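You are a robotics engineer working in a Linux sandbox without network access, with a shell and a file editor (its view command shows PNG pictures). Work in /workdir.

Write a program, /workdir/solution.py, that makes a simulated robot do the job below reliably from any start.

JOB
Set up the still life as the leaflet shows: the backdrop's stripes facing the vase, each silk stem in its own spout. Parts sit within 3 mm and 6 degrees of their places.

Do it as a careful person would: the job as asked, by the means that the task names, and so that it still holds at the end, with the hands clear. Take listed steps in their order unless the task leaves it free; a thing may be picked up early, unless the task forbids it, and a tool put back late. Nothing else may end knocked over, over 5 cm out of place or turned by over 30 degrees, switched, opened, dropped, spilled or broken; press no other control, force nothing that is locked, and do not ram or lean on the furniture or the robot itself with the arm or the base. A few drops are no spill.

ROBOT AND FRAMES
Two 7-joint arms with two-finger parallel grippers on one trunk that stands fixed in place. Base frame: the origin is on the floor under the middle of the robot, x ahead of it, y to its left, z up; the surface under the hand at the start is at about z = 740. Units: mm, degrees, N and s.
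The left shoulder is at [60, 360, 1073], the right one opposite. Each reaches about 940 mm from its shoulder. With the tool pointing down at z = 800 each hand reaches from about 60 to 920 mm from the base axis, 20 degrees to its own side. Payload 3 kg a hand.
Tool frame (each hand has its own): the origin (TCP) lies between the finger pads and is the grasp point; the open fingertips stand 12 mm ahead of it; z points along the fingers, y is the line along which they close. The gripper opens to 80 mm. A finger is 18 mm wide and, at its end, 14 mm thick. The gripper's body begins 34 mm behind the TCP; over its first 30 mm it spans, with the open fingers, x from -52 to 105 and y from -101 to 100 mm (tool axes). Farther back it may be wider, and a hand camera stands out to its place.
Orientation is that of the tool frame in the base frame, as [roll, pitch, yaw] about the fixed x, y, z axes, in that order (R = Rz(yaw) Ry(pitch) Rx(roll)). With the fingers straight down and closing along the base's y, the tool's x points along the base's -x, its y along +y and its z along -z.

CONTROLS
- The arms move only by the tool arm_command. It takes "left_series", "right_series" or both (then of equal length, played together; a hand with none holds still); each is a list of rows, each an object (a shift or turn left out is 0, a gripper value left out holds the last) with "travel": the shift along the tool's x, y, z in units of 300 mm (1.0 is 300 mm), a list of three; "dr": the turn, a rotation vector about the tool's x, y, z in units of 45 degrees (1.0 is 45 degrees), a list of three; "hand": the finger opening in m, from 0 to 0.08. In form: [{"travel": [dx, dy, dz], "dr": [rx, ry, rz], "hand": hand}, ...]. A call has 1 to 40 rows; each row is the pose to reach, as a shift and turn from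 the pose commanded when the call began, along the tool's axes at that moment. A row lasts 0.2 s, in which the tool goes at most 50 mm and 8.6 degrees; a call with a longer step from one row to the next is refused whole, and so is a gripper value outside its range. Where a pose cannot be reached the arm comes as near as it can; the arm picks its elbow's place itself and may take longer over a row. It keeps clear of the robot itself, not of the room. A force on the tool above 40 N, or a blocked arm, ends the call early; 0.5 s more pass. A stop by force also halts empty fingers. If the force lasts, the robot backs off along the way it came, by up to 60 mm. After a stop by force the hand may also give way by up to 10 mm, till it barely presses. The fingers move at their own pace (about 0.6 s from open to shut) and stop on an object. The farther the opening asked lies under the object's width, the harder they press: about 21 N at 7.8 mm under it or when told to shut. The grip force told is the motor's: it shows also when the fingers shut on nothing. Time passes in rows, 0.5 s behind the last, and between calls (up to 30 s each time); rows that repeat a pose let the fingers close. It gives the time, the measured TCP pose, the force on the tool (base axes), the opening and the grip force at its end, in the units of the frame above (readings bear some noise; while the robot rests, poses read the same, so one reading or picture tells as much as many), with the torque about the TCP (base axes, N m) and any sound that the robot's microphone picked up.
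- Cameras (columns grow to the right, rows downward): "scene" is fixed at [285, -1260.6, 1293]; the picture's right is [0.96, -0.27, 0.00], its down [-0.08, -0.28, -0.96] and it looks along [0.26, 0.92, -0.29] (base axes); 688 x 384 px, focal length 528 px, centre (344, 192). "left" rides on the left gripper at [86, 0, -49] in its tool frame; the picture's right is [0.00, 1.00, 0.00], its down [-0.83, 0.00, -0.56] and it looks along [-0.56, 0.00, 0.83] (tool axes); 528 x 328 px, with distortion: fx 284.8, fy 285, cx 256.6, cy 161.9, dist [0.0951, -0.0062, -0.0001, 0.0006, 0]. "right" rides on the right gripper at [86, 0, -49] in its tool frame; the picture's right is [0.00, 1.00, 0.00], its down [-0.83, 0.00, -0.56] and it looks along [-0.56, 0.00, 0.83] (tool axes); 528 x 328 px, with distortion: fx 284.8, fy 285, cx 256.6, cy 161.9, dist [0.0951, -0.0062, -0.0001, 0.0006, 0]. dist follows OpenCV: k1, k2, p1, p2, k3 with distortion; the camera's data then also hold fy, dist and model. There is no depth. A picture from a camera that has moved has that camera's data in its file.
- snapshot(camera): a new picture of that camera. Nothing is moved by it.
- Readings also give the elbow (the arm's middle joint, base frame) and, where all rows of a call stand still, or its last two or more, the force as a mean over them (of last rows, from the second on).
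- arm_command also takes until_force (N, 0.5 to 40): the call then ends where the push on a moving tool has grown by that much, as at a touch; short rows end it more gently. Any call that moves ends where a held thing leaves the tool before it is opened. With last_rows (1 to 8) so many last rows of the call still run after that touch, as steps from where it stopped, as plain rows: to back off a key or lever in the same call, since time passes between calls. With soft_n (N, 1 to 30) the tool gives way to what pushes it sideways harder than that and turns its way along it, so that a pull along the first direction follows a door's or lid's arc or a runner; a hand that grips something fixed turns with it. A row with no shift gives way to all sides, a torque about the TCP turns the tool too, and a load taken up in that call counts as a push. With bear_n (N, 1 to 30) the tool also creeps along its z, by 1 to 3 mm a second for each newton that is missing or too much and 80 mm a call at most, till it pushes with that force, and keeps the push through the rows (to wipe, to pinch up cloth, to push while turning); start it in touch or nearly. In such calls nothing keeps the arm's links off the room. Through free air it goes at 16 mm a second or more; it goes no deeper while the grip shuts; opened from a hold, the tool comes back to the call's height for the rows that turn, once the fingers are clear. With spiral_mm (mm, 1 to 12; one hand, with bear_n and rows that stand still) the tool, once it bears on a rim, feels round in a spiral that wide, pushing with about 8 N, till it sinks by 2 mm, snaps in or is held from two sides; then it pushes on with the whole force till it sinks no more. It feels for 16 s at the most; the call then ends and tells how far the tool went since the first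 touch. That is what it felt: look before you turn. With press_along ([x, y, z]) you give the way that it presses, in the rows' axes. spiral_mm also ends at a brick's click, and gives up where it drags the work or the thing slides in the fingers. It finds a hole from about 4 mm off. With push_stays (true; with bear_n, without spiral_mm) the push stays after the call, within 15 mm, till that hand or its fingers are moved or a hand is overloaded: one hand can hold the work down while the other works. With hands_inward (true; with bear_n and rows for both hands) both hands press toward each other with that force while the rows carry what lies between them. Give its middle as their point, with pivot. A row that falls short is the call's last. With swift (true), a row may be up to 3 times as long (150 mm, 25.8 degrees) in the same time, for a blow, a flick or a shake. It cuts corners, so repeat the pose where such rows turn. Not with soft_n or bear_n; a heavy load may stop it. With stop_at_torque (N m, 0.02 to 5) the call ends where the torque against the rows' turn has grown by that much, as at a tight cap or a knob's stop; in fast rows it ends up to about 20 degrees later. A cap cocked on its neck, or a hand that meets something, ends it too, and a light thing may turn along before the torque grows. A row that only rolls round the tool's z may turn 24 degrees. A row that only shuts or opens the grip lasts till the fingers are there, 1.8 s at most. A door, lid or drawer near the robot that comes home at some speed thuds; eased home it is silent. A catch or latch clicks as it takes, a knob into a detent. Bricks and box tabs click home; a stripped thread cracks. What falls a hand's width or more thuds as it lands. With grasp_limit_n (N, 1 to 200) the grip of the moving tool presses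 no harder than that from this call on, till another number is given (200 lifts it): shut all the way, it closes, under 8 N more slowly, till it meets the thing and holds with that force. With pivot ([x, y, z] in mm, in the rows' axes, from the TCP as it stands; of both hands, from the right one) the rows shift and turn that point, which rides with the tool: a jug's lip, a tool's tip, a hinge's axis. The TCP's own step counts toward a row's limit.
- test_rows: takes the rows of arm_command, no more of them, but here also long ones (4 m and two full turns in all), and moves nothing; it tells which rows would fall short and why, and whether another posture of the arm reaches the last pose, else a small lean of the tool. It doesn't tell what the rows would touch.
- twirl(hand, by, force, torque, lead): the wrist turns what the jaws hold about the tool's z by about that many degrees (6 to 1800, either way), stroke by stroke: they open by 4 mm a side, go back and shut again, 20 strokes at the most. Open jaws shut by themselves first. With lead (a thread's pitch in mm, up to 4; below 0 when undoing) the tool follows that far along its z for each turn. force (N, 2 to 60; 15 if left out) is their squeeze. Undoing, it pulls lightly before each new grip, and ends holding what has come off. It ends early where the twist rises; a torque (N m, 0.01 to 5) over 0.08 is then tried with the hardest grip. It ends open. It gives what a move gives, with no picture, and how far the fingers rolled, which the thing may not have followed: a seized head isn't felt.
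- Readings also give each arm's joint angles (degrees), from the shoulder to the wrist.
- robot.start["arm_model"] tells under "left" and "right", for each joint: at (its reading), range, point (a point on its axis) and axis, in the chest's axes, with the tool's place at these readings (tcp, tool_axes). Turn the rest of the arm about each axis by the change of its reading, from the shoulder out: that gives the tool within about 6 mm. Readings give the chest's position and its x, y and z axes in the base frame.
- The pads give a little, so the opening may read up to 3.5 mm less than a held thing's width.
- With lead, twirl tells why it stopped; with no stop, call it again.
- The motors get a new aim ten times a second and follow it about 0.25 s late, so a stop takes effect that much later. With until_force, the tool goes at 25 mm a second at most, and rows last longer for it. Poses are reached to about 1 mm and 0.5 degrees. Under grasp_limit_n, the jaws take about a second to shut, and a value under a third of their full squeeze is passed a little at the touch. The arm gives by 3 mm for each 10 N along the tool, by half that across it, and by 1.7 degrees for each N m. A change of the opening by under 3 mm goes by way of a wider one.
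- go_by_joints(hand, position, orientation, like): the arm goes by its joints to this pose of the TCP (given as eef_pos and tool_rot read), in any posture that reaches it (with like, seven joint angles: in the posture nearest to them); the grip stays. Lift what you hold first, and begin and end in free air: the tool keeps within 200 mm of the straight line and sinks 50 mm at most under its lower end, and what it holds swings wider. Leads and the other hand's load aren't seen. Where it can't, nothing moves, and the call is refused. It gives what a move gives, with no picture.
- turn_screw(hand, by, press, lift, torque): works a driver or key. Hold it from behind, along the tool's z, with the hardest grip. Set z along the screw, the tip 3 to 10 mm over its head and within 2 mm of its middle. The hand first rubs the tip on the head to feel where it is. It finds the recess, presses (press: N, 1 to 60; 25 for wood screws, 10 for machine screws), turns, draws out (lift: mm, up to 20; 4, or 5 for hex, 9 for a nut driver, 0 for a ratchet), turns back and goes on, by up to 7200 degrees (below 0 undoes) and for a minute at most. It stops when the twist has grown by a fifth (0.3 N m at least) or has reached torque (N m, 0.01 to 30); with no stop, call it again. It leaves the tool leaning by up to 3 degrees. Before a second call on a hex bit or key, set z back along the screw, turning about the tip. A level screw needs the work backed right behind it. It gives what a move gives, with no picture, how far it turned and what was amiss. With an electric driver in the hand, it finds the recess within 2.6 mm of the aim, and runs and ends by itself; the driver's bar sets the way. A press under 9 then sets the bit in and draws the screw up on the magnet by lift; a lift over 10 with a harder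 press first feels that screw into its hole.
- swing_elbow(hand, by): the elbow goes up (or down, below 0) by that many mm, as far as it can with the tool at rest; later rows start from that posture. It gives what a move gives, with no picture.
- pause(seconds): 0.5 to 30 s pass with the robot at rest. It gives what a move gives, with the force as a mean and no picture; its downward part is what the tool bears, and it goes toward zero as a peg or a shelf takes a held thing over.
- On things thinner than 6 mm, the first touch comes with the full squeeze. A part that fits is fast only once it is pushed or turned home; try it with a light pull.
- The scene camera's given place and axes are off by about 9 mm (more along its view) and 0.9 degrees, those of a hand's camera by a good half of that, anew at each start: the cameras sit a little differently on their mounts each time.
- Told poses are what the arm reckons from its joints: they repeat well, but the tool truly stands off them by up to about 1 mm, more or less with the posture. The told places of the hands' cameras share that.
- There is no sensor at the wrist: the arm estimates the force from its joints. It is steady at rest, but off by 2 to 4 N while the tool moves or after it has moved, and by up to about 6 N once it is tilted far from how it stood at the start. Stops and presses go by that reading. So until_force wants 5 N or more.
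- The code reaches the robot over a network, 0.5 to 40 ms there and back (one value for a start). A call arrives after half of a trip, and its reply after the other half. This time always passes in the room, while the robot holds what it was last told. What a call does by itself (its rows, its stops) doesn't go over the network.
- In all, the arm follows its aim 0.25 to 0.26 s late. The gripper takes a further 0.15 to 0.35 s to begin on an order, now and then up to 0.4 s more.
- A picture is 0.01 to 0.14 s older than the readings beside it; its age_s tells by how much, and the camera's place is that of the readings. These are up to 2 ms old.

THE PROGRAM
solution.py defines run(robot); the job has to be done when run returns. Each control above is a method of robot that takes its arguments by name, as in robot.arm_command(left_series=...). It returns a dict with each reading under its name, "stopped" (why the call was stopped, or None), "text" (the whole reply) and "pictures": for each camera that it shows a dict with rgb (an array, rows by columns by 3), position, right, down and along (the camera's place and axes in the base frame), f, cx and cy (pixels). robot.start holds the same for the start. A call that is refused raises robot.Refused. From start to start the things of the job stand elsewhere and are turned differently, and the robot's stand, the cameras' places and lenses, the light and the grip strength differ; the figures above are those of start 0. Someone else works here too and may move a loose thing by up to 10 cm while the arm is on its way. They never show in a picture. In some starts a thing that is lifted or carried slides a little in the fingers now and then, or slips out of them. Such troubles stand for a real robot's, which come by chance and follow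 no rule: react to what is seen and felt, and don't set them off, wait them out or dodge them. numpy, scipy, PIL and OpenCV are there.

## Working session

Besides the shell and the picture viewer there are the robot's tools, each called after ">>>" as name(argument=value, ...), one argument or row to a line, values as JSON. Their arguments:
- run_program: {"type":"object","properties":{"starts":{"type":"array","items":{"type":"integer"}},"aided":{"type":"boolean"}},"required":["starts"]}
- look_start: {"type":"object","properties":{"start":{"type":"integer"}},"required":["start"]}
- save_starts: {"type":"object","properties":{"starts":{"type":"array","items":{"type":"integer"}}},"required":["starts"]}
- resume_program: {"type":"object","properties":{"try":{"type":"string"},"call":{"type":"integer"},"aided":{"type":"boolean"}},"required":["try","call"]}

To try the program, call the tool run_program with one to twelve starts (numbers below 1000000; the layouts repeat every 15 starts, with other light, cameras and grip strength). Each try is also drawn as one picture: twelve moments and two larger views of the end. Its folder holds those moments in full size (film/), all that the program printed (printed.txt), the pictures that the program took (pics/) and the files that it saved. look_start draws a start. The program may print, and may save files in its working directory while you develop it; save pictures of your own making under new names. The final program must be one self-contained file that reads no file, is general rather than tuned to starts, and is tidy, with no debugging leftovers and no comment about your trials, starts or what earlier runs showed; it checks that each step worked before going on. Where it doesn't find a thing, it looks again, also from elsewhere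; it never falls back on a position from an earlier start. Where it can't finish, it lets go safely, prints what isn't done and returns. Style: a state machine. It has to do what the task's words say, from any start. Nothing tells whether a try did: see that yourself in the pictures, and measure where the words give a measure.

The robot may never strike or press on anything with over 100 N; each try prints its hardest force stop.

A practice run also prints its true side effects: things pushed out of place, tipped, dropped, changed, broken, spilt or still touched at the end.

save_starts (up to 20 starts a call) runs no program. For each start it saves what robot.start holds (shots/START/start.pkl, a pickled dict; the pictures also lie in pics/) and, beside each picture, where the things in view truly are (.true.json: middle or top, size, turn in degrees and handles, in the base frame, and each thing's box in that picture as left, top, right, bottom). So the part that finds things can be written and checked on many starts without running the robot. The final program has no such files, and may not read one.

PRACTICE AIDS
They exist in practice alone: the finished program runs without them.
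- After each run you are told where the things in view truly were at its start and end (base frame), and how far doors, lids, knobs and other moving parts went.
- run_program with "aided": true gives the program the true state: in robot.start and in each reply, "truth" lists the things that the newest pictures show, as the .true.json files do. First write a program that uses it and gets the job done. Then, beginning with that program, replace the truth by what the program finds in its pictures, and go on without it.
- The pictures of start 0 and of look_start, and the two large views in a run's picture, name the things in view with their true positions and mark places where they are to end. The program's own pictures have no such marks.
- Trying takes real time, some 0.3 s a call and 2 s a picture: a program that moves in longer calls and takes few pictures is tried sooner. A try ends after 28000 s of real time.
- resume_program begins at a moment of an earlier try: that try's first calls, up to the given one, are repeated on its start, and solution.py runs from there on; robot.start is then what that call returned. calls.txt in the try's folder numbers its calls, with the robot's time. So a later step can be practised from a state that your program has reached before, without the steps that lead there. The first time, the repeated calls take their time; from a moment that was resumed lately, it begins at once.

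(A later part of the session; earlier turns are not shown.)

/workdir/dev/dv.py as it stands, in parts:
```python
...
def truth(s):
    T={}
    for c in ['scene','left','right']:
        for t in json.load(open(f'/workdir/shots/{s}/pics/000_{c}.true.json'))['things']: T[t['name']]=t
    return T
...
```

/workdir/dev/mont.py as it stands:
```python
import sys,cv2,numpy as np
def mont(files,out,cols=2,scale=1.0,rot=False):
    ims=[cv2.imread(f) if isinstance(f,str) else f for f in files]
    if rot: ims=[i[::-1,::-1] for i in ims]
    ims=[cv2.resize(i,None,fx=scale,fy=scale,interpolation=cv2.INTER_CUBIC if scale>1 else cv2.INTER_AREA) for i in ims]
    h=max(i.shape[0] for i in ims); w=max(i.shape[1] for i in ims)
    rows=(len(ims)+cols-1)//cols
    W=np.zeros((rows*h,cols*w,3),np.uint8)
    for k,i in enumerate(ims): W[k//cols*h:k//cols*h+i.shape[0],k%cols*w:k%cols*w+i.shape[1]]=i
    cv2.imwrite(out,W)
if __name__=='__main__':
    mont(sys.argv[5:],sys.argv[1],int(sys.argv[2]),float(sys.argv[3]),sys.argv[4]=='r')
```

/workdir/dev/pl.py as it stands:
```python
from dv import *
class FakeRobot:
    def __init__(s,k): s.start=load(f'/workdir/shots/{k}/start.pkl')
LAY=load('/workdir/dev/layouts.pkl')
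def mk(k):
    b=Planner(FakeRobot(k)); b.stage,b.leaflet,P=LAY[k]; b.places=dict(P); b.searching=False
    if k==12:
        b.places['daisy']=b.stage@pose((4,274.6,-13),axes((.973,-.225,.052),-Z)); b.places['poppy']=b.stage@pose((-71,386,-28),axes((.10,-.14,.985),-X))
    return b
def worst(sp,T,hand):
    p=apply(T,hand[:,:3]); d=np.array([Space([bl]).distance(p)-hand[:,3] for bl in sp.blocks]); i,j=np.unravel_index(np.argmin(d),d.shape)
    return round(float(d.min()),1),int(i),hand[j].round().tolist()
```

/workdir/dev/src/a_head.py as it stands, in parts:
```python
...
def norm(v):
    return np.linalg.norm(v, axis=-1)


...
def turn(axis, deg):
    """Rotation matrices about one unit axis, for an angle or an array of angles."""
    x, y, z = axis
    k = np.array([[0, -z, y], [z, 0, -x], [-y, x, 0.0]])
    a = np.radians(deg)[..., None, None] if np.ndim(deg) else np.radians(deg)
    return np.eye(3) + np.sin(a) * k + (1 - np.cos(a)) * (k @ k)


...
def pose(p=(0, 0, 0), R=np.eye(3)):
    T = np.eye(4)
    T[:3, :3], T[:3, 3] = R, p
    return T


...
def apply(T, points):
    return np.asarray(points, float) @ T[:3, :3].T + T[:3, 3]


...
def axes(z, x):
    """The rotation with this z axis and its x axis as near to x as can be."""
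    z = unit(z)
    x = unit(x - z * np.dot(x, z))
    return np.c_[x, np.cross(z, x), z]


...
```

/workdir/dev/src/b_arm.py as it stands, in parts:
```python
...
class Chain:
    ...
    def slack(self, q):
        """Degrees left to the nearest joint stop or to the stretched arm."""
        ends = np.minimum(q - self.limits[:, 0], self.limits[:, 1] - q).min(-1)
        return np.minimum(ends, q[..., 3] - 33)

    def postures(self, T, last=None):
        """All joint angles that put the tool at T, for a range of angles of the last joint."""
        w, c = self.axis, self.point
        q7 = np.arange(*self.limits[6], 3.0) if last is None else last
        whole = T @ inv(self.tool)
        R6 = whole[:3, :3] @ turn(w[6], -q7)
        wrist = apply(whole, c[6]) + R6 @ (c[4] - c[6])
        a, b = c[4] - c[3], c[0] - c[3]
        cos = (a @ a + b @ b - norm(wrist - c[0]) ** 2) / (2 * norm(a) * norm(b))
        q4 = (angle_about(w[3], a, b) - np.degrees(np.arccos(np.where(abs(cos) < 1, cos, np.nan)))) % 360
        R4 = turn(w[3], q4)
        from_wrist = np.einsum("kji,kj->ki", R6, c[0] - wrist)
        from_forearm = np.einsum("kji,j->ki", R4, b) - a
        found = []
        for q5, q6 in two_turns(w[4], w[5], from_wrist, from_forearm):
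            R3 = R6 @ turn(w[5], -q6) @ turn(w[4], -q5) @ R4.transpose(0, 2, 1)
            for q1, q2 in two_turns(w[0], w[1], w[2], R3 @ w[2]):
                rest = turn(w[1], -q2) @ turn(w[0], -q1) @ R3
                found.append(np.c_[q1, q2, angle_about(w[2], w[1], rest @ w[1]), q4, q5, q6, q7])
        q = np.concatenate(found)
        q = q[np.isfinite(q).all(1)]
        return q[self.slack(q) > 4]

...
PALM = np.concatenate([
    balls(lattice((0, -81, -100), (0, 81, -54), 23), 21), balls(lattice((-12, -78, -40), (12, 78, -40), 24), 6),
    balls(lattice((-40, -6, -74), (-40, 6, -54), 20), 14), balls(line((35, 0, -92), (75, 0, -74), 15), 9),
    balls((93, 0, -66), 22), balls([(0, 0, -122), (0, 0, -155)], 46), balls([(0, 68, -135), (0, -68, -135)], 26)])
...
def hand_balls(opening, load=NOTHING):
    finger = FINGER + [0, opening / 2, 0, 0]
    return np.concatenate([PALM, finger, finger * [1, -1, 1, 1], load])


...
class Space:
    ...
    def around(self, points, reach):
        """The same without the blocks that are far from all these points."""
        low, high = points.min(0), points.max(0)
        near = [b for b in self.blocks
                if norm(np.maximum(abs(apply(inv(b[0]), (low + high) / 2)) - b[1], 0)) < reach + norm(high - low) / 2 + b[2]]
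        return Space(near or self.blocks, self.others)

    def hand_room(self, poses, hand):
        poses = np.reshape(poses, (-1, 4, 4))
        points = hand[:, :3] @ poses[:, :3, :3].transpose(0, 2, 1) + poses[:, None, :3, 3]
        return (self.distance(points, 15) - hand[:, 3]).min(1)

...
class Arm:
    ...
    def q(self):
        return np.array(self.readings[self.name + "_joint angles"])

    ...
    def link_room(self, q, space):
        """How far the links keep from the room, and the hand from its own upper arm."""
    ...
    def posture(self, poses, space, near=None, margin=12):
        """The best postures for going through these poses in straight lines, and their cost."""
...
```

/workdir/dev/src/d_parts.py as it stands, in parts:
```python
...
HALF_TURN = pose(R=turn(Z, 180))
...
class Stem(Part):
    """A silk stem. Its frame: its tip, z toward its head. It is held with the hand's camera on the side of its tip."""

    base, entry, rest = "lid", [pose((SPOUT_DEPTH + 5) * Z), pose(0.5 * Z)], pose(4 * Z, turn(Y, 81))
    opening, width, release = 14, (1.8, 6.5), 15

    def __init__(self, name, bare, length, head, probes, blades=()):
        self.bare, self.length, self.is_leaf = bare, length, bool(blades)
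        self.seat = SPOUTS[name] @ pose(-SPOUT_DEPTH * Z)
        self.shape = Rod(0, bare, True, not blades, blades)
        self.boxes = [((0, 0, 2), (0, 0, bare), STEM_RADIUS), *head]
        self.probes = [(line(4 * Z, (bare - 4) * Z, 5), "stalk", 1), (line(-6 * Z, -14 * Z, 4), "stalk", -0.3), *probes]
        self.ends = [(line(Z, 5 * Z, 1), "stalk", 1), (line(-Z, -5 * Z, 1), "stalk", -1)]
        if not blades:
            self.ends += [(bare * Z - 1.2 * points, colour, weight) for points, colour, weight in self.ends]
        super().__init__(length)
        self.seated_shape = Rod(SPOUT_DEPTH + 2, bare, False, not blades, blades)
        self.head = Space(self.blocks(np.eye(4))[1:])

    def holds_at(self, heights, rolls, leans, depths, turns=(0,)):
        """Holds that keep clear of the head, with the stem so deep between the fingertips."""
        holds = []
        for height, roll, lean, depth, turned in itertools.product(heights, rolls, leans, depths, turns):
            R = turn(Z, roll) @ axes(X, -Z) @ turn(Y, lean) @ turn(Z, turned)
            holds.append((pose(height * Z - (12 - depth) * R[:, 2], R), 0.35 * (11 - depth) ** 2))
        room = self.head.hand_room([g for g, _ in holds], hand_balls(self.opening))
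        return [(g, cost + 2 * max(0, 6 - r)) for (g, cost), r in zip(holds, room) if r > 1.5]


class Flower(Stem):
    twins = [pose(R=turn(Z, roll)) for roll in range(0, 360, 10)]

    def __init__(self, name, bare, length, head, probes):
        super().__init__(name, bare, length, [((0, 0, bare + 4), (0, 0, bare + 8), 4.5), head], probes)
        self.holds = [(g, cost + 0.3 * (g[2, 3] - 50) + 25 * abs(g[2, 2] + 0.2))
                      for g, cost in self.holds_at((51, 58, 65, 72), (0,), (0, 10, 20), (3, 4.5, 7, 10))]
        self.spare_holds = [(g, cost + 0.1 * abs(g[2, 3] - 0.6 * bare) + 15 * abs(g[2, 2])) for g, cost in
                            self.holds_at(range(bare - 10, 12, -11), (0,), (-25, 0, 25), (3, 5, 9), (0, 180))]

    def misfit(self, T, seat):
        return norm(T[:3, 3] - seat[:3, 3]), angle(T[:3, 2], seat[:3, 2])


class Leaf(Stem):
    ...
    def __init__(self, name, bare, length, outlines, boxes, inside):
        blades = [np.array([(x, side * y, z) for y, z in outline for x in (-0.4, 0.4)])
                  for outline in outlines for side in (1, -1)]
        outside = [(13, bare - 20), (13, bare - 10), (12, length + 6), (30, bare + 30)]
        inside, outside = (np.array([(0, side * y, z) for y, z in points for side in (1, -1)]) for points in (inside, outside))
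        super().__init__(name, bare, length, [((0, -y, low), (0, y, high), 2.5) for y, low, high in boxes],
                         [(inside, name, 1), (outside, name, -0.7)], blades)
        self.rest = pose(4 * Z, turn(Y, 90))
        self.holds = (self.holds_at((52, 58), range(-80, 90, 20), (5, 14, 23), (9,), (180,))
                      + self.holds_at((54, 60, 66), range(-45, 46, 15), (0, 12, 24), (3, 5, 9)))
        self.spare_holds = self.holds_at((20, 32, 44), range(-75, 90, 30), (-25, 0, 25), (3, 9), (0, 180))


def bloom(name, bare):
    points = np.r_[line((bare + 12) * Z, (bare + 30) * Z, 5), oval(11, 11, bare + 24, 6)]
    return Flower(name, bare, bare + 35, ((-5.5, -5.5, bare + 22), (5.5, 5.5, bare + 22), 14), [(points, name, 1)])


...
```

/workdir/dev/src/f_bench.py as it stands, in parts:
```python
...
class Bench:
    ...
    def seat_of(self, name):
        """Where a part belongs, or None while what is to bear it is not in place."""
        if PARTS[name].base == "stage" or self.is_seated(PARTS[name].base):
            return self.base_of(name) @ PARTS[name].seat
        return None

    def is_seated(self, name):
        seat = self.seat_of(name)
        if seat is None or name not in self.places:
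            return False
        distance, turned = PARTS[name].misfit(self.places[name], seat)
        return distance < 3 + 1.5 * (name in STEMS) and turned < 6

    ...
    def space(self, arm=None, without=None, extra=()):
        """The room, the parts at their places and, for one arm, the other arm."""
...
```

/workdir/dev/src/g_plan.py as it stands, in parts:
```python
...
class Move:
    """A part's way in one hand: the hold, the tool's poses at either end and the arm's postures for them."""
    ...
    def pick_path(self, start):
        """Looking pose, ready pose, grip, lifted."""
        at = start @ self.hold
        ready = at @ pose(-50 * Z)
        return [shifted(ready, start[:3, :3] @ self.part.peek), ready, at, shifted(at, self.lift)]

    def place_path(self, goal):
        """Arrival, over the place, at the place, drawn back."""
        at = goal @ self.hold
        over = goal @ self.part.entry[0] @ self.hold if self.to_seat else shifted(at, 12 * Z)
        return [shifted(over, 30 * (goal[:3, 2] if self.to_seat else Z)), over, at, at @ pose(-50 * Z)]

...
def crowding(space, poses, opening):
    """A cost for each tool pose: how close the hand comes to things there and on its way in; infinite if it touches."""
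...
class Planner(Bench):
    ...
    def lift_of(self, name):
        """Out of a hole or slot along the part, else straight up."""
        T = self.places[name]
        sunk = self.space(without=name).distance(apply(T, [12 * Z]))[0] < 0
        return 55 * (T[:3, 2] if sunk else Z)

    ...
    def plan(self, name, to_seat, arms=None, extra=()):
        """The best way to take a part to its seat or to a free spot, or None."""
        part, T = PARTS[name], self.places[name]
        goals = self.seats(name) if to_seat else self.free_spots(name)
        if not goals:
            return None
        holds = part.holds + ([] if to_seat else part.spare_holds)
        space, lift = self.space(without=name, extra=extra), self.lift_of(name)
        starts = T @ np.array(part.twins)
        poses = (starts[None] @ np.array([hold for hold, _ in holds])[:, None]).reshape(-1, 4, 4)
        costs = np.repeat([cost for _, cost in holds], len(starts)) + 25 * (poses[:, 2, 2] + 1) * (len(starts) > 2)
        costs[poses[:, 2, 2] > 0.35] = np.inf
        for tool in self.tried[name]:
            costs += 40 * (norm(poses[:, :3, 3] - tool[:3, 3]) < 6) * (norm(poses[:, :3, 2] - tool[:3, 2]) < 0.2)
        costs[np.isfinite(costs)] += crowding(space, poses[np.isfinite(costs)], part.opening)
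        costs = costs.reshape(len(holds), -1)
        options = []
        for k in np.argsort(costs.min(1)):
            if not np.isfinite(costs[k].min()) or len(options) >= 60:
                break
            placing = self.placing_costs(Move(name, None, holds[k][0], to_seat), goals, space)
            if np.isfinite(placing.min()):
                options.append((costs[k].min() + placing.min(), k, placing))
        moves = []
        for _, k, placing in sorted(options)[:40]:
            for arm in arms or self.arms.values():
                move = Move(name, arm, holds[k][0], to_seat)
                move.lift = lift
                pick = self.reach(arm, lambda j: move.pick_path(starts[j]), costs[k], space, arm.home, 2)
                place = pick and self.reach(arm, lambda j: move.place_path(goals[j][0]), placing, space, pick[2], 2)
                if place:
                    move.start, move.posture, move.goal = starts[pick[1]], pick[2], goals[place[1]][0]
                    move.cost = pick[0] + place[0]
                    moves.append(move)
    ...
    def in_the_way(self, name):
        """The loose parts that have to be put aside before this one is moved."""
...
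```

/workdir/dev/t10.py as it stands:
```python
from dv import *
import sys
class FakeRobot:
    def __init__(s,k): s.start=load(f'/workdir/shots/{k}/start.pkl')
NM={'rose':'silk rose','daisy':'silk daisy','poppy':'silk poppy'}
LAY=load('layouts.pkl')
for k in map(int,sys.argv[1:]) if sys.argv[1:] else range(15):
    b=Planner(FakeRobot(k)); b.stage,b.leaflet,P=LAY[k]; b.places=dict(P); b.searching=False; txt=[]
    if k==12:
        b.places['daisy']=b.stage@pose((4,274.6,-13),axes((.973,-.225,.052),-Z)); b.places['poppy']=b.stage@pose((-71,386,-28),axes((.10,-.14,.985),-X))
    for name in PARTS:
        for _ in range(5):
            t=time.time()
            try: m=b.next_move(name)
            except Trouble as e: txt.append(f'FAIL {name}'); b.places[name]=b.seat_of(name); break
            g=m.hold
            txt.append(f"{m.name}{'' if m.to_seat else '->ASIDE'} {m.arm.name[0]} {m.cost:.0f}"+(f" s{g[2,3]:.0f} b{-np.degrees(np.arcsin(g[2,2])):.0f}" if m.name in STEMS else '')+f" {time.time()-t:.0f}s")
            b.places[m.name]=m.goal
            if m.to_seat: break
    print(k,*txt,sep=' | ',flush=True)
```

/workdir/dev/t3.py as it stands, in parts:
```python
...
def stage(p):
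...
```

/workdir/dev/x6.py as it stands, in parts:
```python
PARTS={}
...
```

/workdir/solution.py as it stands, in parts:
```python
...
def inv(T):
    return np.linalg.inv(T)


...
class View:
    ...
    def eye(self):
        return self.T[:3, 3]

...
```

```bash
cd /workdir/dev; cat > t11.py <<'E'
from pl import *
import sys
def show(b,name):
    T=inv(b.stage)@b.places[name]; print(name,'tip',T[:3,3].round(),'axis',T[:3,2].round(2),'y',T[:3,1].round(2))
def diag(k,name,to_seat=True):
    b=mk(k)
    for n in PARTS:
        if n==name: break
        b.places[n]=b.seat_of(n)
    print('== layout',k,name,b.stage[:3,3].round())
    for n in b.places:
        if not b.is_seated(n): show(b,n)
    part=PARTS[name]; T=b.places[name]; space=b.space(without=name)
    holds=part.holds+([] if to_seat else part.spare_holds)
    starts=T@np.array(part.twins); poses=(starts[None]@np.array([h for h,_ in holds])[:,None]).reshape(-1,4,4)
    ok=poses[:,2,2]<0.35
    fing=hand_balls(part.opening)[len(PALM):]
    rf=np.min([space.hand_room(poses@pose(-bk*Z),fing) for bk in (0,20,45)],0); rp=np.min([space.hand_room(poses@pose(-bk*Z),PALM) for bk in (0,20,45)],0)
    sc=np.minimum(rf-.5,rp-4)-100*~ok
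    print('free picks',(sc>0).sum(),'of',len(sc))
    for i in np.argsort(-sc)[:4]:
        P=inv(b.stage)@poses[i]; w=[a.posture([poses[i]],space,a.home) for a in b.arms.values()]
        print('  f%.1f p%.1f'%(rf[i],rp[i]),'s',holds[i//len(starts)][0][2,3].round(),'tool',P[:3,3].round(),P[:3,2].round(2),P[:3,0].round(2),worst(space,poses[i],fing),worst(space,poses[i],PALM),[x and round(x[1]) for x in w])
    return b
if __name__=='__main__':
    for k,n in ((3,'poppy'),(5,'poppy'),(8,'lid'),(9,'rose'),(12,'daisy')): diag(k,n,False)
    for k in (3,7,14): diag(k,'sprig')
E
python3 t11.py
```

```text
== layout 3 poppy [655.  25. 768.]
sprig tip [-109.  225.   -9.] axis [-0.03  0.    1.  ] y [ 0.  1. -0.]
poppy tip [-119.  253.  -16.] axis [0.97 0.14 0.18] y [-0.14  0.99  0.  ]
fern tip [ 10. 225. -13.] axis [-0.01  0.    1.  ] y [-0.03  1.   -0.  ]
free picks 0 of 7128
  f-1.9 p5.6 s 110.0 tool [-14. 271.  12.] [ 0.21 -0.32 -0.92] [0.97 0.14 0.18] (-1.9, 11, [-5.0, 17.0, 8.0, 4.0]) (5.6, 29, [0.0, 81.0, -54.0, 21.0]) [55, None]
  f-1.9 p5.6 s 110.0 tool [-14. 271.  12.] [ 0.21 -0.32 -0.92] [-0.97 -0.14 -0.18] (-1.9, 11, [5.0, -17.0, 8.0, 4.0]) (5.6, 29, [0.0, -81.0, -54.0, 21.0]) [53, None]
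  f-2.5 p5.2 s 110.0 tool [-14. 271.  10.] [ 0.21 -0.32 -0.92] [0.97 0.14 0.18] (-2.5, 11, [-5.0, 17.0, 8.0, 4.0]) (5.2, 29, [0.0, 81.0, -54.0, 21.0]) [56, None]
  f-2.5 p5.2 s 110.0 tool [-14. 271.  10.] [ 0.21 -0.32 -0.92] [-0.97 -0.14 -0.18] (-2.5, 11, [5.0, -17.0, 8.0, 4.0]) (5.2, 29, [0.0, -81.0, -54.0, 21.0]) [54, None]
== layout 5 poppy [706. -75. 768.]
poppy tip [174. 121. -28.] axis [-0.4  -0.89  0.23] y [ 0.91 -0.41 -0.  ]
sprig tip [-110.  225.   -9.] axis [-0.03  0.01  1.  ] y [ 0.03  1.   -0.01]
fern tip [ 11. 225. -13.] axis [-0.02  0.    1.  ] y [ 0.01  1.   -0.  ]
free picks 225 of 7128
  f11.7 p16.2 s 106.0 tool [135.  27.   5.] [-0.53 -0.43 -0.73] [-0.19 -0.78  0.6 ] (11.7, 7, [-5.0, 11.0, 8.0, 4.0]) (16.2, 13, [0.0, 81.0, -54.0, 21.0]) [None, None]
  f11.0 p16.7 s 88.0 tool [143.  44.   1.] [-0.4  -0.06 -0.91] [ 0.4   0.89 -0.23] (11.0, 2, [5.0, 17.0, 8.0, 4.0]) (16.7, 13, [0.0, -81.0, -54.0, 21.0]) [None, None]
  f11.0 p16.7 s 88.0 tool [143.  44.   1.] [-0.4  -0.06 -0.91] [-0.4  -0.89  0.23] (11.0, 2, [-5.0, -17.0, 8.0, 4.0]) (16.7, 13, [0.0, 81.0, -54.0, 21.0]) [None, None]
  f10.7 p20.1 s 95.0 tool [139.  37.   2.] [-0.53 -0.43 -0.73] [-0.19 -0.78  0.6 ] (10.7, 7, [-5.0, 11.0, 8.0, 4.0]) (20.1, 2, [-12.0, -78.0, -40.0, 6.0]) [None, None]
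== layout 8 lid [ 655. -125.  768.]
lid tip [133. -99. -21.] axis [ 0.46 -0.    0.89] y [-0.01 -1.   -0.  ]
poppy tip [-69. -65.   2.] axis [-0.79  0.62  0.01] y [-0.62 -0.79  0.  ]
rose tip [122. 325. -26.] axis [ 0.79 -0.6   0.15] y [ 0.6  0.8 -0. ]
daisy tip [-301.   98.  -39.] axis [0.95 0.02 0.31] y [-0.02  1.   -0.  ]
fern tip [ 11. 225. -13.] axis [-0.01  0.    1.  ] y [-0.  1. -0.]
sprig tip [-109.  225.   -9.] axis [-0.02  0.01  1.  ] y [ 0.02  1.   -0.01]
free picks 2 of 18
  f23.4 p5.1 s 42.0 tool [ 152. -145.   16.] [-0.1   0.22 -0.97] [-0.56  0.79  0.24] (23.4, 7, [5.0, -20.0, 8.0, 4.0]) (5.1, 1, [0.0, 81.0, -54.0, 21.0]) [None, None]
  f23.4 p5.1 s 42.0 tool [ 152. -145.   16.] [-0.1   0.22 -0.97] [ 0.56 -0.79 -0.24] (23.4, 7, [-5.0, 20.0, 8.0, 4.0]) (5.1, 1, [0.0, -81.0, -54.0, 21.0]) [None, None]
  f23.3 p3.3 s 42.0 tool [152. -53.  16.] [-0.1  -0.22 -0.97] [ 0.57  0.78 -0.24] (23.3, 1, [5.0, 20.0, 8.0, 4.0]) (3.3, 1, [0.0, 81.0, -54.0, 21.0]) [None, None]
  f23.3 p3.3 s 42.0 tool [152. -53.  16.] [-0.1  -0.22 -0.97] [-0.57 -0.78  0.24] (23.3, 1, [-5.0, -20.0, 8.0, 4.0]) (3.3, 1, [0.0, -81.0, -54.0, 21.0]) [None, None]
== layout 9 rose [754. -75. 769.]
rose tip [116.  92. -14.] axis [0.21 0.98 0.06] y [-0.98  0.21 -0.  ]
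poppy tip [-254.  120.  -18.] axis [0.97 0.15 0.16] y [-0.16  0.99  0.  ]
daisy tip [-240.  -40.  -21.] axis [0.52 0.83 0.19] y [-0.85  0.53  0.  ]
sprig tip [-110.  225.   -9.] axis [-0.02 -0.    1.  ] y [0.03 1.   0.  ]
fern tip [ 11. 225. -13.] axis [-0.01  0.    1.  ] y [-0.03  1.   -0.  ]
free picks 244 of 6588
  f8.4 p27.4 s 90.0 tool [138. 178.  -0.] [-0.32  0.12 -0.94] [-0.21 -0.98 -0.06] (8.4, 7, [5.0, 11.0, 8.0, 4.0]) (27.4, 11, [-12.0, 56.0, -40.0, 6.0]) [None, None]
  f8.4 p27.4 s 90.0 tool [138. 178.  -0.] [-0.32  0.12 -0.94] [0.21 0.98 0.06] (8.4, 7, [-5.0, -11.0, 8.0, 4.0]) (27.4, 11, [12.0, -56.0, -40.0, 6.0]) [None, None]
  f7.6 p19.1 s 94.0 tool [139. 182.  -1.] [-0.38 -0.3  -0.87] [ 0.05  0.94 -0.35] (7.6, 7, [5.0, -11.0, 8.0, 4.0]) (19.1, 11, [12.0, -56.0, -40.0, 6.0]) [None, None]
  f7.6 p19.1 s 94.0 tool [139. 182.  -1.] [-0.38 -0.3  -0.87] [-0.05 -0.94  0.35] (7.6, 7, [-5.0, 11.0, 8.0, 4.0]) (19.1, 11, [-12.0, 56.0, -40.0, 6.0]) [None, None]
== layout 12 daisy [754.  25. 768.]
sprig tip [-110.  226.   -9.] axis [-0.02  0.    1.  ] y [ 0.01  1.   -0.  ]
fern tip [ 12. 225. -13.] axis [-0.01  0.    1.  ] y [ 0.01  1.   -0.  ]
daisy tip [  4. 275. -13.] axis [ 0.97 -0.22  0.05] y [ 0.23  0.97 -0.  ]
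poppy tip [-71. 386. -28.] axis [ 0.1  -0.14  0.99] y [-0.   -0.99 -0.14]
free picks 7 of 7524
  f4.6 p11.5 s 120.0 tool [120. 248.   2.] [ 0.05 -0.01 -1.  ] [ 0.97 -0.22  0.05] (4.6, 11, [0.0, 21.0, -19.0, 10.0]) (11.5, 11, [-12.0, 33.0, -40.0, 6.0]) [None, None]
  f4.0 p9.6 s 120.0 tool [120. 248.   0.] [ 0.05 -0.01 -1.  ] [ 0.97 -0.22  0.05] (4.0, 7, [-5.0, 11.0, 8.0, 4.0]) (9.6, 11, [-12.0, 33.0, -40.0, 6.0]) [None, None]
  f3.0 p13.7 s 120.0 tool [121. 249.   2.] [ 0.01 -0.18 -0.98] [-0.97  0.22 -0.05] (3.0, 7, [5.0, 17.0, 8.0, 4.0]) (13.7, 11, [12.0, -11.0, -40.0, 6.0]) [None, None]
  f3.0 p13.7 s 120.0 tool [121. 249.   2.] [ 0.01 -0.18 -0.98] [ 0.97 -0.22  0.05] (3.0, 7, [-5.0, -17.0, 8.0, 4.0]) (13.7, 11, [-12.0, 11.0, -40.0, 6.0]) [None, None]
== layout 3 sprig [655.  25. 768.]
sprig tip [-109.  225.   -9.] axis [-0.03  0.    1.  ] y [ 0.  1. -0.]
fern tip [ 10. 225. -13.] axis [-0.01  0.    1.  ] y [-0.03  1.   -0.  ]
free picks 11 of 402
  f14.4 p14.4 s 59.0 tool [-112.  222.   50.] [ 0.49  0.84 -0.23] [0.09 0.21 0.97] (14.4, 11, [-5.0, -17.0, 8.0, 4.0]) (14.4, 11, [-40.0, -6.0, -54.0, 14.0]) [30, None]
  f14.3 p11.8 s 59.0 tool [-110.  228.   50.] [-0.16 -0.96 -0.24] [-0.07 -0.23  0.97] (14.3, 11, [-5.0, 17.0, 8.0, 4.0]) (13.0, 12, [-40.0, 6.0, -74.0, 14.0]) [24, None]
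  f14.4 p11.4 s 59.0 tool [-112.  227.   50.] [ 0.49 -0.84 -0.22] [ 0.09 -0.21  0.97] (14.4, 11, [-5.0, 17.0, 8.0, 4.0]) (14.2, 11, [-40.0, 6.0, -54.0, 14.0]) [36, None]
  f14.3 p10.7 s 59.0 tool [-111.  228.   50.] [ 0.17 -0.96 -0.23] [ 0.01 -0.23  0.97] (14.3, 11, [-5.0, 17.0, 8.0, 4.0]) (12.6, 12, [-40.0, -6.0, -74.0, 14.0]) [28, None]
== layout 7 sprig [655.  26. 768.]
fern tip [ 11. 225. -12.] axis [-0.01  0.    1.  ] y [ 0.01  1.   -0.  ]
sprig tip [-109.  226.   -9.] axis [-0.02  0.    1.  ] y [ 0.09  1.   -0.  ]
free picks 13 of 402
  f14.1 p15.6 s 59.0 tool [-111.  223.   50.] [ 0.26  0.94 -0.24] [0.04 0.24 0.97] (14.1, 11, [-5.0, -17.0, 8.0, 4.0]) (15.6, 11, [-12.0, -78.0, -40.0, 6.0]) [32, 57]
  f14.1 p10.7 s 59.0 tool [-110.  229.   50.] [ 0.09 -0.97 -0.24] [-0.   -0.24  0.97] (14.1, 11, [-5.0, 17.0, 8.0, 4.0]) (11.6, 12, [-40.0, -6.0, -74.0, 14.0]) [35, None]
  f14.2 p10.4 s 59.0 tool [-111.  229.   50.] [ 0.41 -0.88 -0.23] [ 0.08 -0.22  0.97] (14.2, 11, [-5.0, 17.0, 8.0, 4.0]) (14.8, 12, [-40.0, -6.0, -74.0, 14.0]) [38, None]
  f14.2 p9.9 s 59.0 tool [-112.  224.   50.] [ 0.56  0.79 -0.23] [0.12 0.2  0.97] (14.2, 11, [-5.0, -17.0, 8.0, 4.0]) (9.9, 11, [-40.0, -6.0, -54.0, 14.0]) [38, None]
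== layout 14 sprig [655.  25. 768.]
sprig tip [-110.  225.   -8.] axis [-0.03  0.    1.  ] y [ 0.02  1.   -0.  ]
fern tip [ 11. 225. -13.] axis [-0.02  0.    1.  ] y [-0.01  1.   -0.  ]
free picks 13 of 402
  f15.2 p13.7 s 59.0 tool [-113.  222.   51.] [ 0.51  0.83 -0.23] [0.1  0.21 0.97] (15.2, 11, [-5.0, -17.0, 8.0, 4.0]) (13.7, 11, [-40.0, -6.0, -54.0, 14.0]) [36, None]
  f15.1 p12.9 s 59.0 tool [-111.  228.   51.] [-0.18 -0.95 -0.25] [-0.08 -0.24  0.97] (15.1, 11, [-5.0, 17.0, 8.0, 4.0]) (13.1, 30, [0.0, -81.0, -54.0, 21.0]) [29, None]
  f15.1 p12.2 s 59.0 tool [-112.  222.   51.] [ 0.2   0.95 -0.24] [0.02 0.24 0.97] (15.1, 11, [-5.0, -17.0, 8.0, 4.0]) (16.4, 11, [-12.0, -78.0, -40.0, 6.0]) [34, 60]
  f15.2 p12.2 s 59.0 tool [-113.  227.   51.] [ 0.47 -0.85 -0.23] [ 0.09 -0.21  0.97] (15.2, 11, [-5.0, 17.0, 8.0, 4.0]) (14.9, 11, [-40.0, 6.0, -54.0, 14.0]) [36, None]
```

```bash
cd /workdir/dev; cat > t12.py <<'E'
from t11 import *
def diag2(k,name,seated=(),to_seat=False,n=6):
    b=mk(k)
    for s in seated: b.places[s]=b.seat_of(s)
    print('== layout',k,name,b.stage[:3,3].round(),'leaflet',(inv(b.stage)@b.leaflet)[:3,3].round(),'way',list(b.in_the_way('backdrop')) if not seated else '')
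    part=PARTS[name]; T=b.places[name]; space=b.space(without=name)
    holds=part.holds+([] if to_seat else part.spare_holds)
    starts=T@np.array(part.twins); poses=(starts[None]@np.array([h for h,_ in holds])[:,None]).reshape(-1,4,4)
    c=crowding(space,poses,part.opening); c[poses[:,2,2]>.35]=np.inf
    print('free',np.isfinite(c).sum())
    ok=0
    for i in np.argsort(c)[:400]:
        if not np.isfinite(c[i]): break
        m=Move(name,None,holds[i//len(starts)][0],to_seat); m.lift=b.lift_of(name)
        w=[a.posture(m.pick_path(starts[i%len(starts)]),space,a.home) for a in b.arms.values()]
        if any(w):
            ok+=1
            if ok<=n:
                P=inv(b.stage)@poses[i]; print('  c%.0f'%c[i],'s',m.hold[2,3].round(),'tool',P[:3,3].round(),P[:3,2].round(2),P[:3,0].round(2),[x and round(x[1]) for x in w])
    print('reachable',ok); m=b.plan(name,to_seat); print('plan',m and m.cost)
    return b
if __name__=='__main__':
    for k,n in ((5,'poppy'),(8,'lid'),(9,'rose'),(12,'daisy')): diag2(k,n)
E
python3 t12.py
```

```text
== layout 5 poppy [706. -75. 768.] leaflet [ 205. -259.  -28.] way ['poppy']
free 377
reachable 0
plan None
== layout 8 lid [ 655. -125.  768.] leaflet [ 199. -254.  -28.] way ['lid', 'rose']
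free 0
reachable 0
plan None
== layout 9 rose [754. -75. 769.] leaflet [ 152. -269.  -28.] way ['rose']
free 346
reachable 0
plan None
== layout 12 daisy [754.  25. 768.] leaflet [ 164. -265.  -28.] way ['daisy', 'poppy']
free 7
reachable 0
plan None
```

```bash
cd /workdir/dev; cat > t13.py <<'E'
from t11 import *
def d3(k,name):
    b=mk(k); part=PARTS[name]; T=b.places[name]; space=b.space(without=name)
    holds=part.holds+part.spare_holds
    starts=T@np.array(part.twins); poses=(starts[None]@np.array([h for h,_ in holds])[:,None]).reshape(-1,4,4)
    c=crowding(space,poses,part.opening); c[poses[:,2,2]>.35]=np.inf
    idx=np.nonzero(np.isfinite(c))[0]; print('==',k,name,T[:3,3])
    R=[]
    for i in idx:
        for a in b.arms.values():
            w=apply(poses[i],-210*Z); R.append((norm(w-a.chain.point[0]),i,a.name))
    for r,i,n in sorted(R)[:8]:
        a=b.arms[n]; q=a.chain.postures(poses[i]); 
        print(round(r),n,poses[i][:3,3].round(),poses[i][:3,2].round(2),poses[i][:3,0].round(2),round(c[i]),len(q),len(q) and a.link_room(q,space).max().round(),len(q) and q[np.argmax(a.chain.slack(q))].round())
for k,n in ((5,'poppy'),(9,'rose'),(12,'daisy')): d3(k,n)
b=mk(0); print(b.arms['left'].chain.limits, b.arms['left'].chain.point, b.arms['left'].chain.tool)
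E
python3 t13.py
```

```text
== 5 poppy [880.1   45.92 740.67]
810 right [835. -53. 775.] [ 0.08  0.18 -0.98] [0.4  0.89 0.2 ] 9 0 0 0
810 right [835. -53. 775.] [ 0.08  0.18 -0.98] [-0.4  -0.89 -0.2 ] 11 0 0 0
810 right [835. -53. 773.] [ 0.08  0.18 -0.98] [0.4  0.89 0.2 ] 12 0 0 0
810 right [835. -53. 773.] [ 0.08  0.18 -0.98] [-0.4  -0.89 -0.2 ] 13 0 0 0
811 right [836. -52. 769.] [ 0.08  0.18 -0.98] [0.4  0.89 0.2 ] 18 0 0 0
811 right [836. -52. 769.] [ 0.08  0.18 -0.98] [-0.4  -0.89 -0.2 ] 18 0 0 0
817 right [840. -43. 773.] [ 0.08  0.18 -0.98] [0.4  0.89 0.2 ] 13 0 0 0
817 right [840. -43. 773.] [ 0.08  0.18 -0.98] [-0.4  -0.89 -0.2 ] 13 0 0 0
== 9 rose [870.1   16.97 755.1 ]
871 left [883.  76. 767.] [-0.06 -0.28 -0.96] [-0.2  -0.94  0.29] 43 0 0 0
872 left [885.  88. 768.] [-0.02 -0.12 -0.99] [-0.21 -0.97  0.12] 30 0 0 0
872 left [885.  88. 767.] [-0.02 -0.12 -0.99] [-0.21 -0.97  0.12] 43 0 0 0
872 left [884.  81. 768.] [-0.02 -0.12 -0.99] [-0.21 -0.97  0.12] 29 0 0 0
873 left [884.  81. 766.] [-0.02 -0.12 -0.99] [-0.21 -0.97  0.12] 40 0 0 0
873 left [882.  75. 767.] [-0.02 -0.12 -0.99] [-0.21 -0.97  0.12] 24 0 0 0
873 left [889. 104. 769.] [ 0.01  0.05 -1.  ] [-0.21 -0.98 -0.06] 18 0 0 0
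873 left [889. 104. 769.] [ 0.01  0.05 -1.  ] [0.21 0.98 0.06] 18 0 0 0
== 12 daisy [756.78 300.07 754.94]
809 left [873. 272. 770.] [ 0.09  0.16 -0.98] [ 0.97 -0.22  0.05] 36 0 0 0
812 left [873. 274. 770.] [ 0.05 -0.01 -1.  ] [ 0.97 -0.22  0.05] 16 0 0 0
813 left [873. 274. 768.] [ 0.05 -0.01 -1.  ] [ 0.97 -0.22  0.05] 19 0 0 0
818 left [874. 275. 770.] [ 0.01 -0.18 -0.98] [-0.97  0.22 -0.05] 21 0 0 0
818 left [874. 275. 770.] [ 0.01 -0.18 -0.98] [ 0.97 -0.22  0.05] 19 0 0 0
819 left [874. 275. 768.] [ 0.01 -0.18 -0.98] [-0.97  0.22 -0.05] 37 0 0 0
819 left [874. 275. 768.] [ 0.01 -0.18 -0.98] [ 0.97 -0.22  0.05] 36 0 0 0
1000 right [873. 272. 770.] [ 0.09  0.16 -0.98] [ 0.97 -0.22  0.05] 36 0 0 0
[[-164.  164.]
 [ -99.   99.]
 [-164.  164.]
 [   6.  174.]
 [-164.  164.]
 [ -33.  179.]
 [-209.  119.]] [[  59.8   359.8  1073.1 ]
 [  59.8   359.8  1073.1 ]
 [  59.8   359.76 1389.07]
 [ 142.24  359.82 1389.12]
 [  59.69  359.85 1773.1 ]
 [  59.69  359.85 1773.1 ]
 [ -28.39  359.78 1880.15]] [[   1.      0.     -0.    -28.34]
 [  -0.      1.     -0.    359.78]
 [   0.      0.      1.   1980.15]
 [   0.      0.      0.      1.  ]]
```

```bash
cd /workdir/dev; cat > t14.py <<'E'
from t11 import *
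def d4(k,name):
    b=mk(k)
    for n in PARTS:
        if n==name: break
        b.places[n]=b.seat_of(n)
    part=PARTS[name]; T=b.places[name]; T=T if T[1,1]>0 else T@HALF_TURN; space=b.space(without=name); seat=b.seat_of(name)
    print('==',k,name,b.stage[:3,3].round())
    for tu,leans in ((180,(8,16,24)),(0,(25,35))):
      for roll in range(-70,71,10):
        best=None
        for s in (50,55,60,64):
          for lean in leans:
            h=part.holds_at((s,),(roll,),(lean,),(9 if tu else 5,),(tu,))
            if not h: continue
            g,c=h[0]; cp=crowding(space,[T@g],part.opening)[0]; cs=crowding(space,[seat@g],part.release)[0]
            if np.isfinite(cp+cs) and (best is None or c+cp+cs<best[0]): best=(c+cp+cs,s,lean,c,cp,cs,g)
        if best:
            m=Move(name,None,best[-1],True); m.lift=55*Z
            w=[[x and round(x[1]) for x in (a.posture(m.pick_path(T),space,a.home),a.posture(m.place_path(seat),space,a.home))] for a in b.arms.values()]
            print(tu,roll,np.round(best[:6]),(seat@best[-1])[:3,2].round(2),w)
for k in map(int,sys.argv[2:]): d4(k,sys.argv[1])
E
sed -i 's/opening, width, release = 14, (1.8, 6.5), 15/opening, width, release = 11, (1.8, 6.5), 13/' src/d_parts.py
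python3 t14.py sprig 3 4 9 10
```

```text
== 3 sprig [655.  25. 768.]
180 40 [36. 60. 24.  9. 27.  0.] [0.7  0.71 0.02] [[29, 50], [89, 66]]
180 50 [23. 60. 24.  9. 14.  0.] [0.59 0.8  0.08] [[33, 55], [None, 31]]
180 60 [20. 60. 16.  2. 10.  7.] [0.48 0.83 0.27] [[31, None], [None, 29]]
== 4 sprig [654.  75. 768.]
180 40 [37. 60. 24.  9. 28.  0.] [0.7  0.72 0.02] [[35, 59], [61, 89]]
180 50 [24. 60. 24.  9. 15.  0.] [0.59 0.81 0.08] [[44, 67], [None, 40]]
180 60 [21. 60. 16.  2. 11.  7.] [0.48 0.84 0.27] [[37, 72], [None, 30]]
== 9 sprig [754. -75. 769.]
180 50 [25. 60. 24.  9. 16.  0.] [0.59 0.81 0.08] [[34, None], [None, 29]]
180 60 [21. 60. 16.  2. 12.  7.] [0.48 0.84 0.27] [[38, None], [61, 31]]
== 10 sprig [ 655. -124.  768.]
180 40 [36. 60. 24.  9. 27.  0.] [0.7  0.71 0.02] [[48, None], [None, 29]]
180 50 [23. 60. 24.  9. 14.  0.] [0.59 0.81 0.08] [[45, None], [None, 29]]
180 60 [20. 60. 16.  2. 10.  7.] [0.48 0.84 0.27] [[48, None], [81, 32]]
```

```bash
cd /workdir/dev; python3 - <<'E'
p='src/d_parts.py'; s=open(p).read()
a=s.index("        self.holds = (self.holds_at((52, 58)"); b=s.index("def bloom")
s=s[:a]+"""        rolls = [side * roll for side in (1, -1) for roll in range(35, 71, 5)]
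        self.holds = (self.holds_at((55, 60, 64), rolls, (10, 17, 24), (9,), (180,))
                      + self.holds_at((54, 60, 66), range(-30, 31, 15), (0, 12, 24), (3, 5, 9)))
        self.spare_holds = self.holds_at((20, 32, 44), range(-75, 90, 15), (-24, 0, 24), (3, 9), (0, 180))


"""+s[b:]
s=s.replace("self.holds_at(range(bare - 10, 12, -11), (0,), (-25, 0, 25), (3, 5, 9), (0, 180))]","self.holds_at(range(bare - 5, 12, -6), (0,), range(-36, 37, 12), (3, 5, 9), (0, 180))]")
s=s.replace("twins = [pose(R=turn(Z, roll)) for roll in range(0, 360, 10)]","twins = [pose(R=turn(Z, roll)) for roll in range(0, 360, 6)]")
open(p,'w').write(s)
p='src/b_arm.py'; s=open(p).read()
s=s.replace('''    def postures(self, T, last=None):''','''    def spare_reach(self, poses):
        """How much longer the stretched arm is than it has to be for each tool pose."""
        c = self.point
        to_flange = poses[:, :3, 3] - norm(self.tool[2, 3] - c[4, 2]) * poses[:, :3, 2] - c[0]
        along = (to_flange * poses[:, :3, 2]).sum(1)
        across = np.sqrt(np.maximum(norm(to_flange) ** 2 - along ** 2, 0)) - norm(c[6, :2] - c[4, :2])
        return norm(c[3] - c[0]) + norm(c[4] - c[3]) - np.hypot(along, across)

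    def postures(self, T, last=None):''').replace("norm(self.tool[2, 3] - c[4, 2])","(self.tool[2, 3] - c[4, 2])")
s=s.replace("def postures(self, T, last=None):","def postures(self, T):").replace("q7 = np.arange(*self.limits[6], 3.0) if last is None else last","q7 = np.arange(*self.limits[6], 3.0)")
open(p,'w').write(s)
p='src/g_plan.py'; s=open(p).read()
s=s.replace("""        costs[poses[:, 2, 2] > 0.35] = np.inf
""","""        spare = np.max([arm.chain.spare_reach(poses) for arm in arms], axis=0)
        costs += np.where((poses[:, 2, 2] > 0.35) | (spare < 4), np.inf, 2 * np.maximum(0, 20 - spare))
""").replace("for arm in arms or self.arms.values():","for arm in arms:").replace("""        part, T = PARTS[name], self.places[name]
        goals = self.seats""","""        part, T, arms = PARTS[name], self.places[name], arms or list(self.arms.values())
        goals = self.seats""")
open(p,'w').write(s)
E
(python3 t10.py 0 1 2 3 4 5 6 > /tmp/a.txt 2>&1 & python3 t10.py 7 8 9 10 11 12 13 14 > /tmp/b.txt 2>&1; wait; cat /tmp/a.txt /tmp/b.txt)
```

```text
0 | poppy->ASIDE l 107 s43 b-0 2s | backdrop l 55 0s | vase r 39 0s | lid r 53 0s | rose r 144 s74 b10 0s | daisy l 95 s59 b10 0s | poppy r 71 s65 b10 1s | sprig l 151 s61 b24 0s | fern l 92 s65 b24 0s
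1 | backdrop l 73 0s | poppy->ASIDE r 57 s32 b12 4s | vase r 27 0s | lid r 41 0s | daisy->ASIDE r 42 s90 b12 4s | rose r 147 s67 b10 0s | daisy l 100 s66 b10 1s | poppy r 73 s59 b10 0s | sprig r 150 s61 b17 0s | fern l 86 s65 b24 0s
2 | backdrop l 112 1s | vase r 51 0s | lid l 56 0s | rose l 90 s66 b10 1s | daisy->ASIDE l 77 s113 b-0 3s | daisy l 81 s52 b10 0s | poppy r 120 s74 b10 0s | sprig r 138 s61 b24 0s | fern l 85 s65 b24 0s
3 | rose->ASIDE l 109 s90 b12 3s | backdrop l 42 0s | vase r 33 0s | lid r 51 0s | rose l 112 s73 b10 1s | daisy l 100 s61 b20 0s | FAIL poppy | sprig l 134 s61 b24 0s | fern l 91 s65 b24 0s
4 | poppy->ASIDE l 152 s38 b12 5s | backdrop l 64 0s | vase r 50 0s | lid r 48 0s | rose l 175 s53 b10 0s | daisy l 126 s67 b10 0s | poppy r 82 s73 b10 1s | sprig l 137 s61 b24 0s | fern l 100 s65 b24 0s
5 | poppy->ASIDE r 196 s114 b36 1s | backdrop l 94 3s | vase r 42 0s | lid r 63 0s | rose l 121 s75 b20 1s | daisy l 104 s74 b10 1s | poppy r 65 s52 b10 1s | sprig r 145 s61 b17 0s | fern l 91 s65 b24 0s
6 | rose->ASIDE l 199 s81 b-36 5s | backdrop l 39 0s | vase r 34 0s | lid r 47 0s | rose r 93 s53 b20 0s | daisy l 94 s52 b10 0s | poppy r 111 s67 b10 0s | sprig l 138 s61 b24 0s | fern l 96 s65 b24 0s
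7 | poppy->ASIDE l 138 s109 b-0 3s | backdrop l 51 0s | vase r 43 0s | lid r 44 0s | rose r 111 s52 b10 1s | daisy r 176 s51 b-0 1s | poppy r 66 s52 b10 0s | sprig l 146 s61 b24 0s | fern l 91 s65 b24 0s
8 | rose->ASIDE l 196 s95 b-0 5s | backdrop r 71 1s | vase r 43 0s | FAIL lid | rose r 103 s52 b10 1s | daisy l 100 s73 b10 1s | poppy r 84 s59 b10 1s | sprig r 149 s61 b17 0s | fern l 94 s65 b24 0s
9 | backdrop l 168 1s | vase r 37 0s | lid r 55 0s | FAIL rose | daisy l 109 s73 b10 0s | poppy r 102 s67 b10 0s | sprig r 139 s61 b24 0s | fern l 97 s65 b24 0s
10 | backdrop r 74 0s | vase r 38 0s | lid r 54 0s | rose r 159 s51 b-0 1s | daisy r 114 s52 b10 1s | poppy r 160 s74 b10 0s | sprig r 146 s61 b17 1s | fern l 103 s65 b24 0s
11 | poppy->ASIDE l 114 s110 b12 3s | backdrop l 68 0s | vase r 40 0s | lid r 53 0s | rose l 112 s73 b10 1s | daisy l 147 s52 b10 0s | poppy r 84 s53 b20 1s | sprig l 143 s61 b24 0s | fern l 89 s65 b24 0s
12 | poppy->ASIDE l 114 s68 b24 4s | backdrop l 114 2s | vase r 43 0s | lid r 48 0s | rose l 159 s74 b10 0s | daisy->ASIDE l 195 s123 b-12 1s | daisy l 88 s52 b10 1s | poppy r 72 s65 b10 1s | sprig r 145 s61 b24 0s | fern l 103 s65 b24 0s
13 | backdrop l 123 0s | vase r 34 0s | lid r 46 0s | rose r 145 s67 b10 0s | daisy l 97 s73 b10 1s | poppy l 127 s73 b10 1s | sprig r 156 s61 b24 1s | fern l 96 s65 b24 0s
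14 | vase->ASIDE r 30 0s | rose->ASIDE l 129 s86 b24 2s | backdrop l 48 0s | vase r 38 0s | lid r 53 0s | rose r 100 s52 b10 1s | daisy l 128 s74 b10 0s | poppy r 98 s59 b10 1s | sprig l 137 s61 b24 0s | fern l 93 s65 b24 0s
```

```bash
cd /workdir/dev; cat > t15.py <<'E'
from t11 import *
def d5(k,name):
    b=mk(k); part=PARTS[name]; T=b.places[name]; space=b.space(without=name).around(T[None,:3,3],400)
    r=np.random.default_rng(0); N=40000
    s=r.uniform(5,part.bare-3,N); roll=r.uniform(-40,40,N); lean=r.uniform(-60,60,N); dep=r.uniform(2.5,10,N); tu=r.integers(0,2,N)*180
    T=pose(T[:3,3],axes(T[:3,2],-Z))
    R=turn(Z,roll)@axes(X,-Z)@turn(Y,lean)@turn(Z,tu)
    G=np.tile(np.eye(4),(N,1,1)); G[:,:3,:3]=R; G[:,:3,3]=s[:,None]*Z-(12-dep)[:,None]*R[:,:,2]
    P=T@G; sp=np.max([a.chain.spare_reach(P) for a in b.arms.values()],0); i=np.nonzero(sp>3)[0]
    H=hand_balls(11); rf=space.hand_room(P[i],H[len(PALM):]); rp=space.hand_room(P[i],PALM); rh=part.head.hand_room(G[i],H)
    sc=np.minimum(np.minimum(rf,rh),rp-3)
    for j in np.argsort(-sc)[:8]:
        n=i[j]; print(np.round([s[n],roll[n],lean[n],dep[n],tu[n],sp[n],rf[j],rp[j],rh[j]],1),worst(space,P[n],PALM),[len(a.chain.postures(P[n])) for a in b.arms.values()])
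d5(9,'rose'); print(); d5(5,'poppy')
E
python3 t15.py; python3 -c "
import sys; sys.path.insert(0,'/workdir/dev')
from dv import *
for k in (9,8,3): print({n:(t['centre'],t.get('size'),t.get('yaw'),t.get('tilt')) for n,t in truth(k).items() if 'silk' in n or 'lid' in n})
"
```

```text
[ 57.7 -26.5   2.6   2.7   0.    5.1  -4.4   1.7  30.3] (1.7, 25, [0.0, 68.0, -135.0, 26.0]) [11, 0]
[ 74.5 -27.6  -6.6   7.1 180.    3.   -4.7  -0.7  17.3] (-0.7, 3, [0.0, -81.0, -54.0, 21.0]) [2, 0]
[ 59.9 -27.5   2.5   2.9 180.    7.1  -4.7  -0.4  31.4] (-0.4, 25, [0.0, -68.0, -135.0, 26.0]) [16, 0]
[ 51.7 -27.4   3.    2.8   0.    5.9  -4.9   0.4  32.1] (0.4, 5, [0.0, 40.0, -54.0, 21.0]) [13, 0]
[ 59.8 -29.1   2.1   2.7 180.    9.9  -5.    0.5  31.5] (0.5, 25, [0.0, -68.0, -135.0, 26.0]) [18, 0]
[ 75.9 -28.   -6.4   5.7 180.    4.8  -5.   -0.1  16.1] (-0.1, 7, [0.0, -81.0, -54.0, 21.0]) [13, 0]
[ 77.4 -28.1  -7.4   4.8   0.    5.2  -5.1  -0.4  14.8] (-0.4, 7, [0.0, 81.0, -54.0, 21.0]) [12, 0]
[ 80.8 -29.2 -10.1   5.2 180.    5.9  -3.8  -2.3  11.6] (-2.3, 3, [0.0, -81.0, -54.0, 21.0]) [15, 0]

[98.8 -3.  37.5  3.   0.   4.4  7.1  8.6  5.4] (8.6, 0, [0.0, 81.0, -54.0, 21.0]) [0, 0]
[104.5  -2.8  36.7   5.3   0.    6.4   6.3   8.4   5.3] (8.4, 0, [0.0, 81.0, -54.0, 21.0]) [0, 2]
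[101.7  -1.8  38.4   5.7   0.    8.8   4.9   7.6   4. ] (7.6, 6, [-12.0, -78.0, -40.0, 6.0]) [0, 6]
[109.3   3.9  27.5   3.    0.    6.6   8.7   9.7   3.7] (9.7, 6, [-12.0, -78.0, -40.0, 6.0]) [0, 0]
[103.6  -4.3  39.4   3.1   0.    8.5   8.    6.3   5. ] (6.3, 0, [0.0, 81.0, -54.0, 21.0]) [0, 2]
[105.6  -0.1  36.7   7.1   0.   11.1   4.3   6.    4. ] (6.0, 6, [-12.0, -78.0, -40.0, 6.0]) [0, 4]
[104.4   5.4  29.4   2.7   0.    9.6   7.3   6.    6.8] (6.0, 6, [-12.0, -78.0, -40.0, 6.0]) [0, 0]
[105.9   3.8  28.7   5.5 180.    5.4   5.4   6.    5.8] (6.0, 6, [12.0, 78.0, -40.0, 6.0]) [0, 11]
{'five spout lid': ([723.0, -298.0, 776.0], [97.0, 46.0, 48.0], 142.0, 0), 'silk fern': ([765.0, 150.0, 835.0], [46.0, 5.0, 158.0], -90.0, 0), 'silk daisy': ([555.0, -52.0, 762.0], [48.0, 48.0, 148.0], -67.0, 79), 'silk rose': ([887.0, 81.0, 758.0], [42.0, 42.0, 135.0], 166.0, 87), 'silk poppy': ([576.0, 57.0, 762.0], [41.0, 42.0, 153.0], 7.0, 81), 'silk leaf sprig': ([644.0, 150.0, 834.0], [43.0, 5.0, 155.0], -90.0, 1)}
{'five spout lid': ([797.0, -223.0, 768.0], [97.0, 46.0, 48.0], 89.0, 27), 'silk fern': ([665.0, 100.0, 835.0], [46.0, 5.0, 158.0], -90.0, 0), 'silk daisy': ([425.0, -26.0, 753.0], [48.0, 48.0, 148.0], 94.0, 72), 'silk rose': ([829.0, 158.0, 751.0], [42.0, 42.0, 135.0], 61.0, 81), 'silk poppy': ([528.0, -142.0, 772.0], [41.0, 42.0, 153.0], 142.0, 89), 'silk leaf sprig': ([544.0, 100.0, 834.0], [43.0, 5.0, 155.0], -90.0, 1)}
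{'five spout lid': ([488.0, -308.0, 776.0], [97.0, 46.0, 48.0], -138.0, 0), 'silk fern': ([665.0, 250.0, 835.0], [46.0, 5.0, 158.0], -90.0, 0), 'silk daisy': ([432.0, 173.0, 754.0], [48.0, 48.0, 148.0], 110.0, 73), 'silk rose': ([783.0, 209.0, 757.0], [42.0, 42.0, 135.0], -31.0, 76), 'silk poppy': ([610.0, 288.0, 766.0], [41.0, 42.0, 153.0], -63.0, 82), 'silk leaf sprig': ([544.0, 250.0, 834.0], [43.0, 5.0, 155.0], -90.0, 1)}
```

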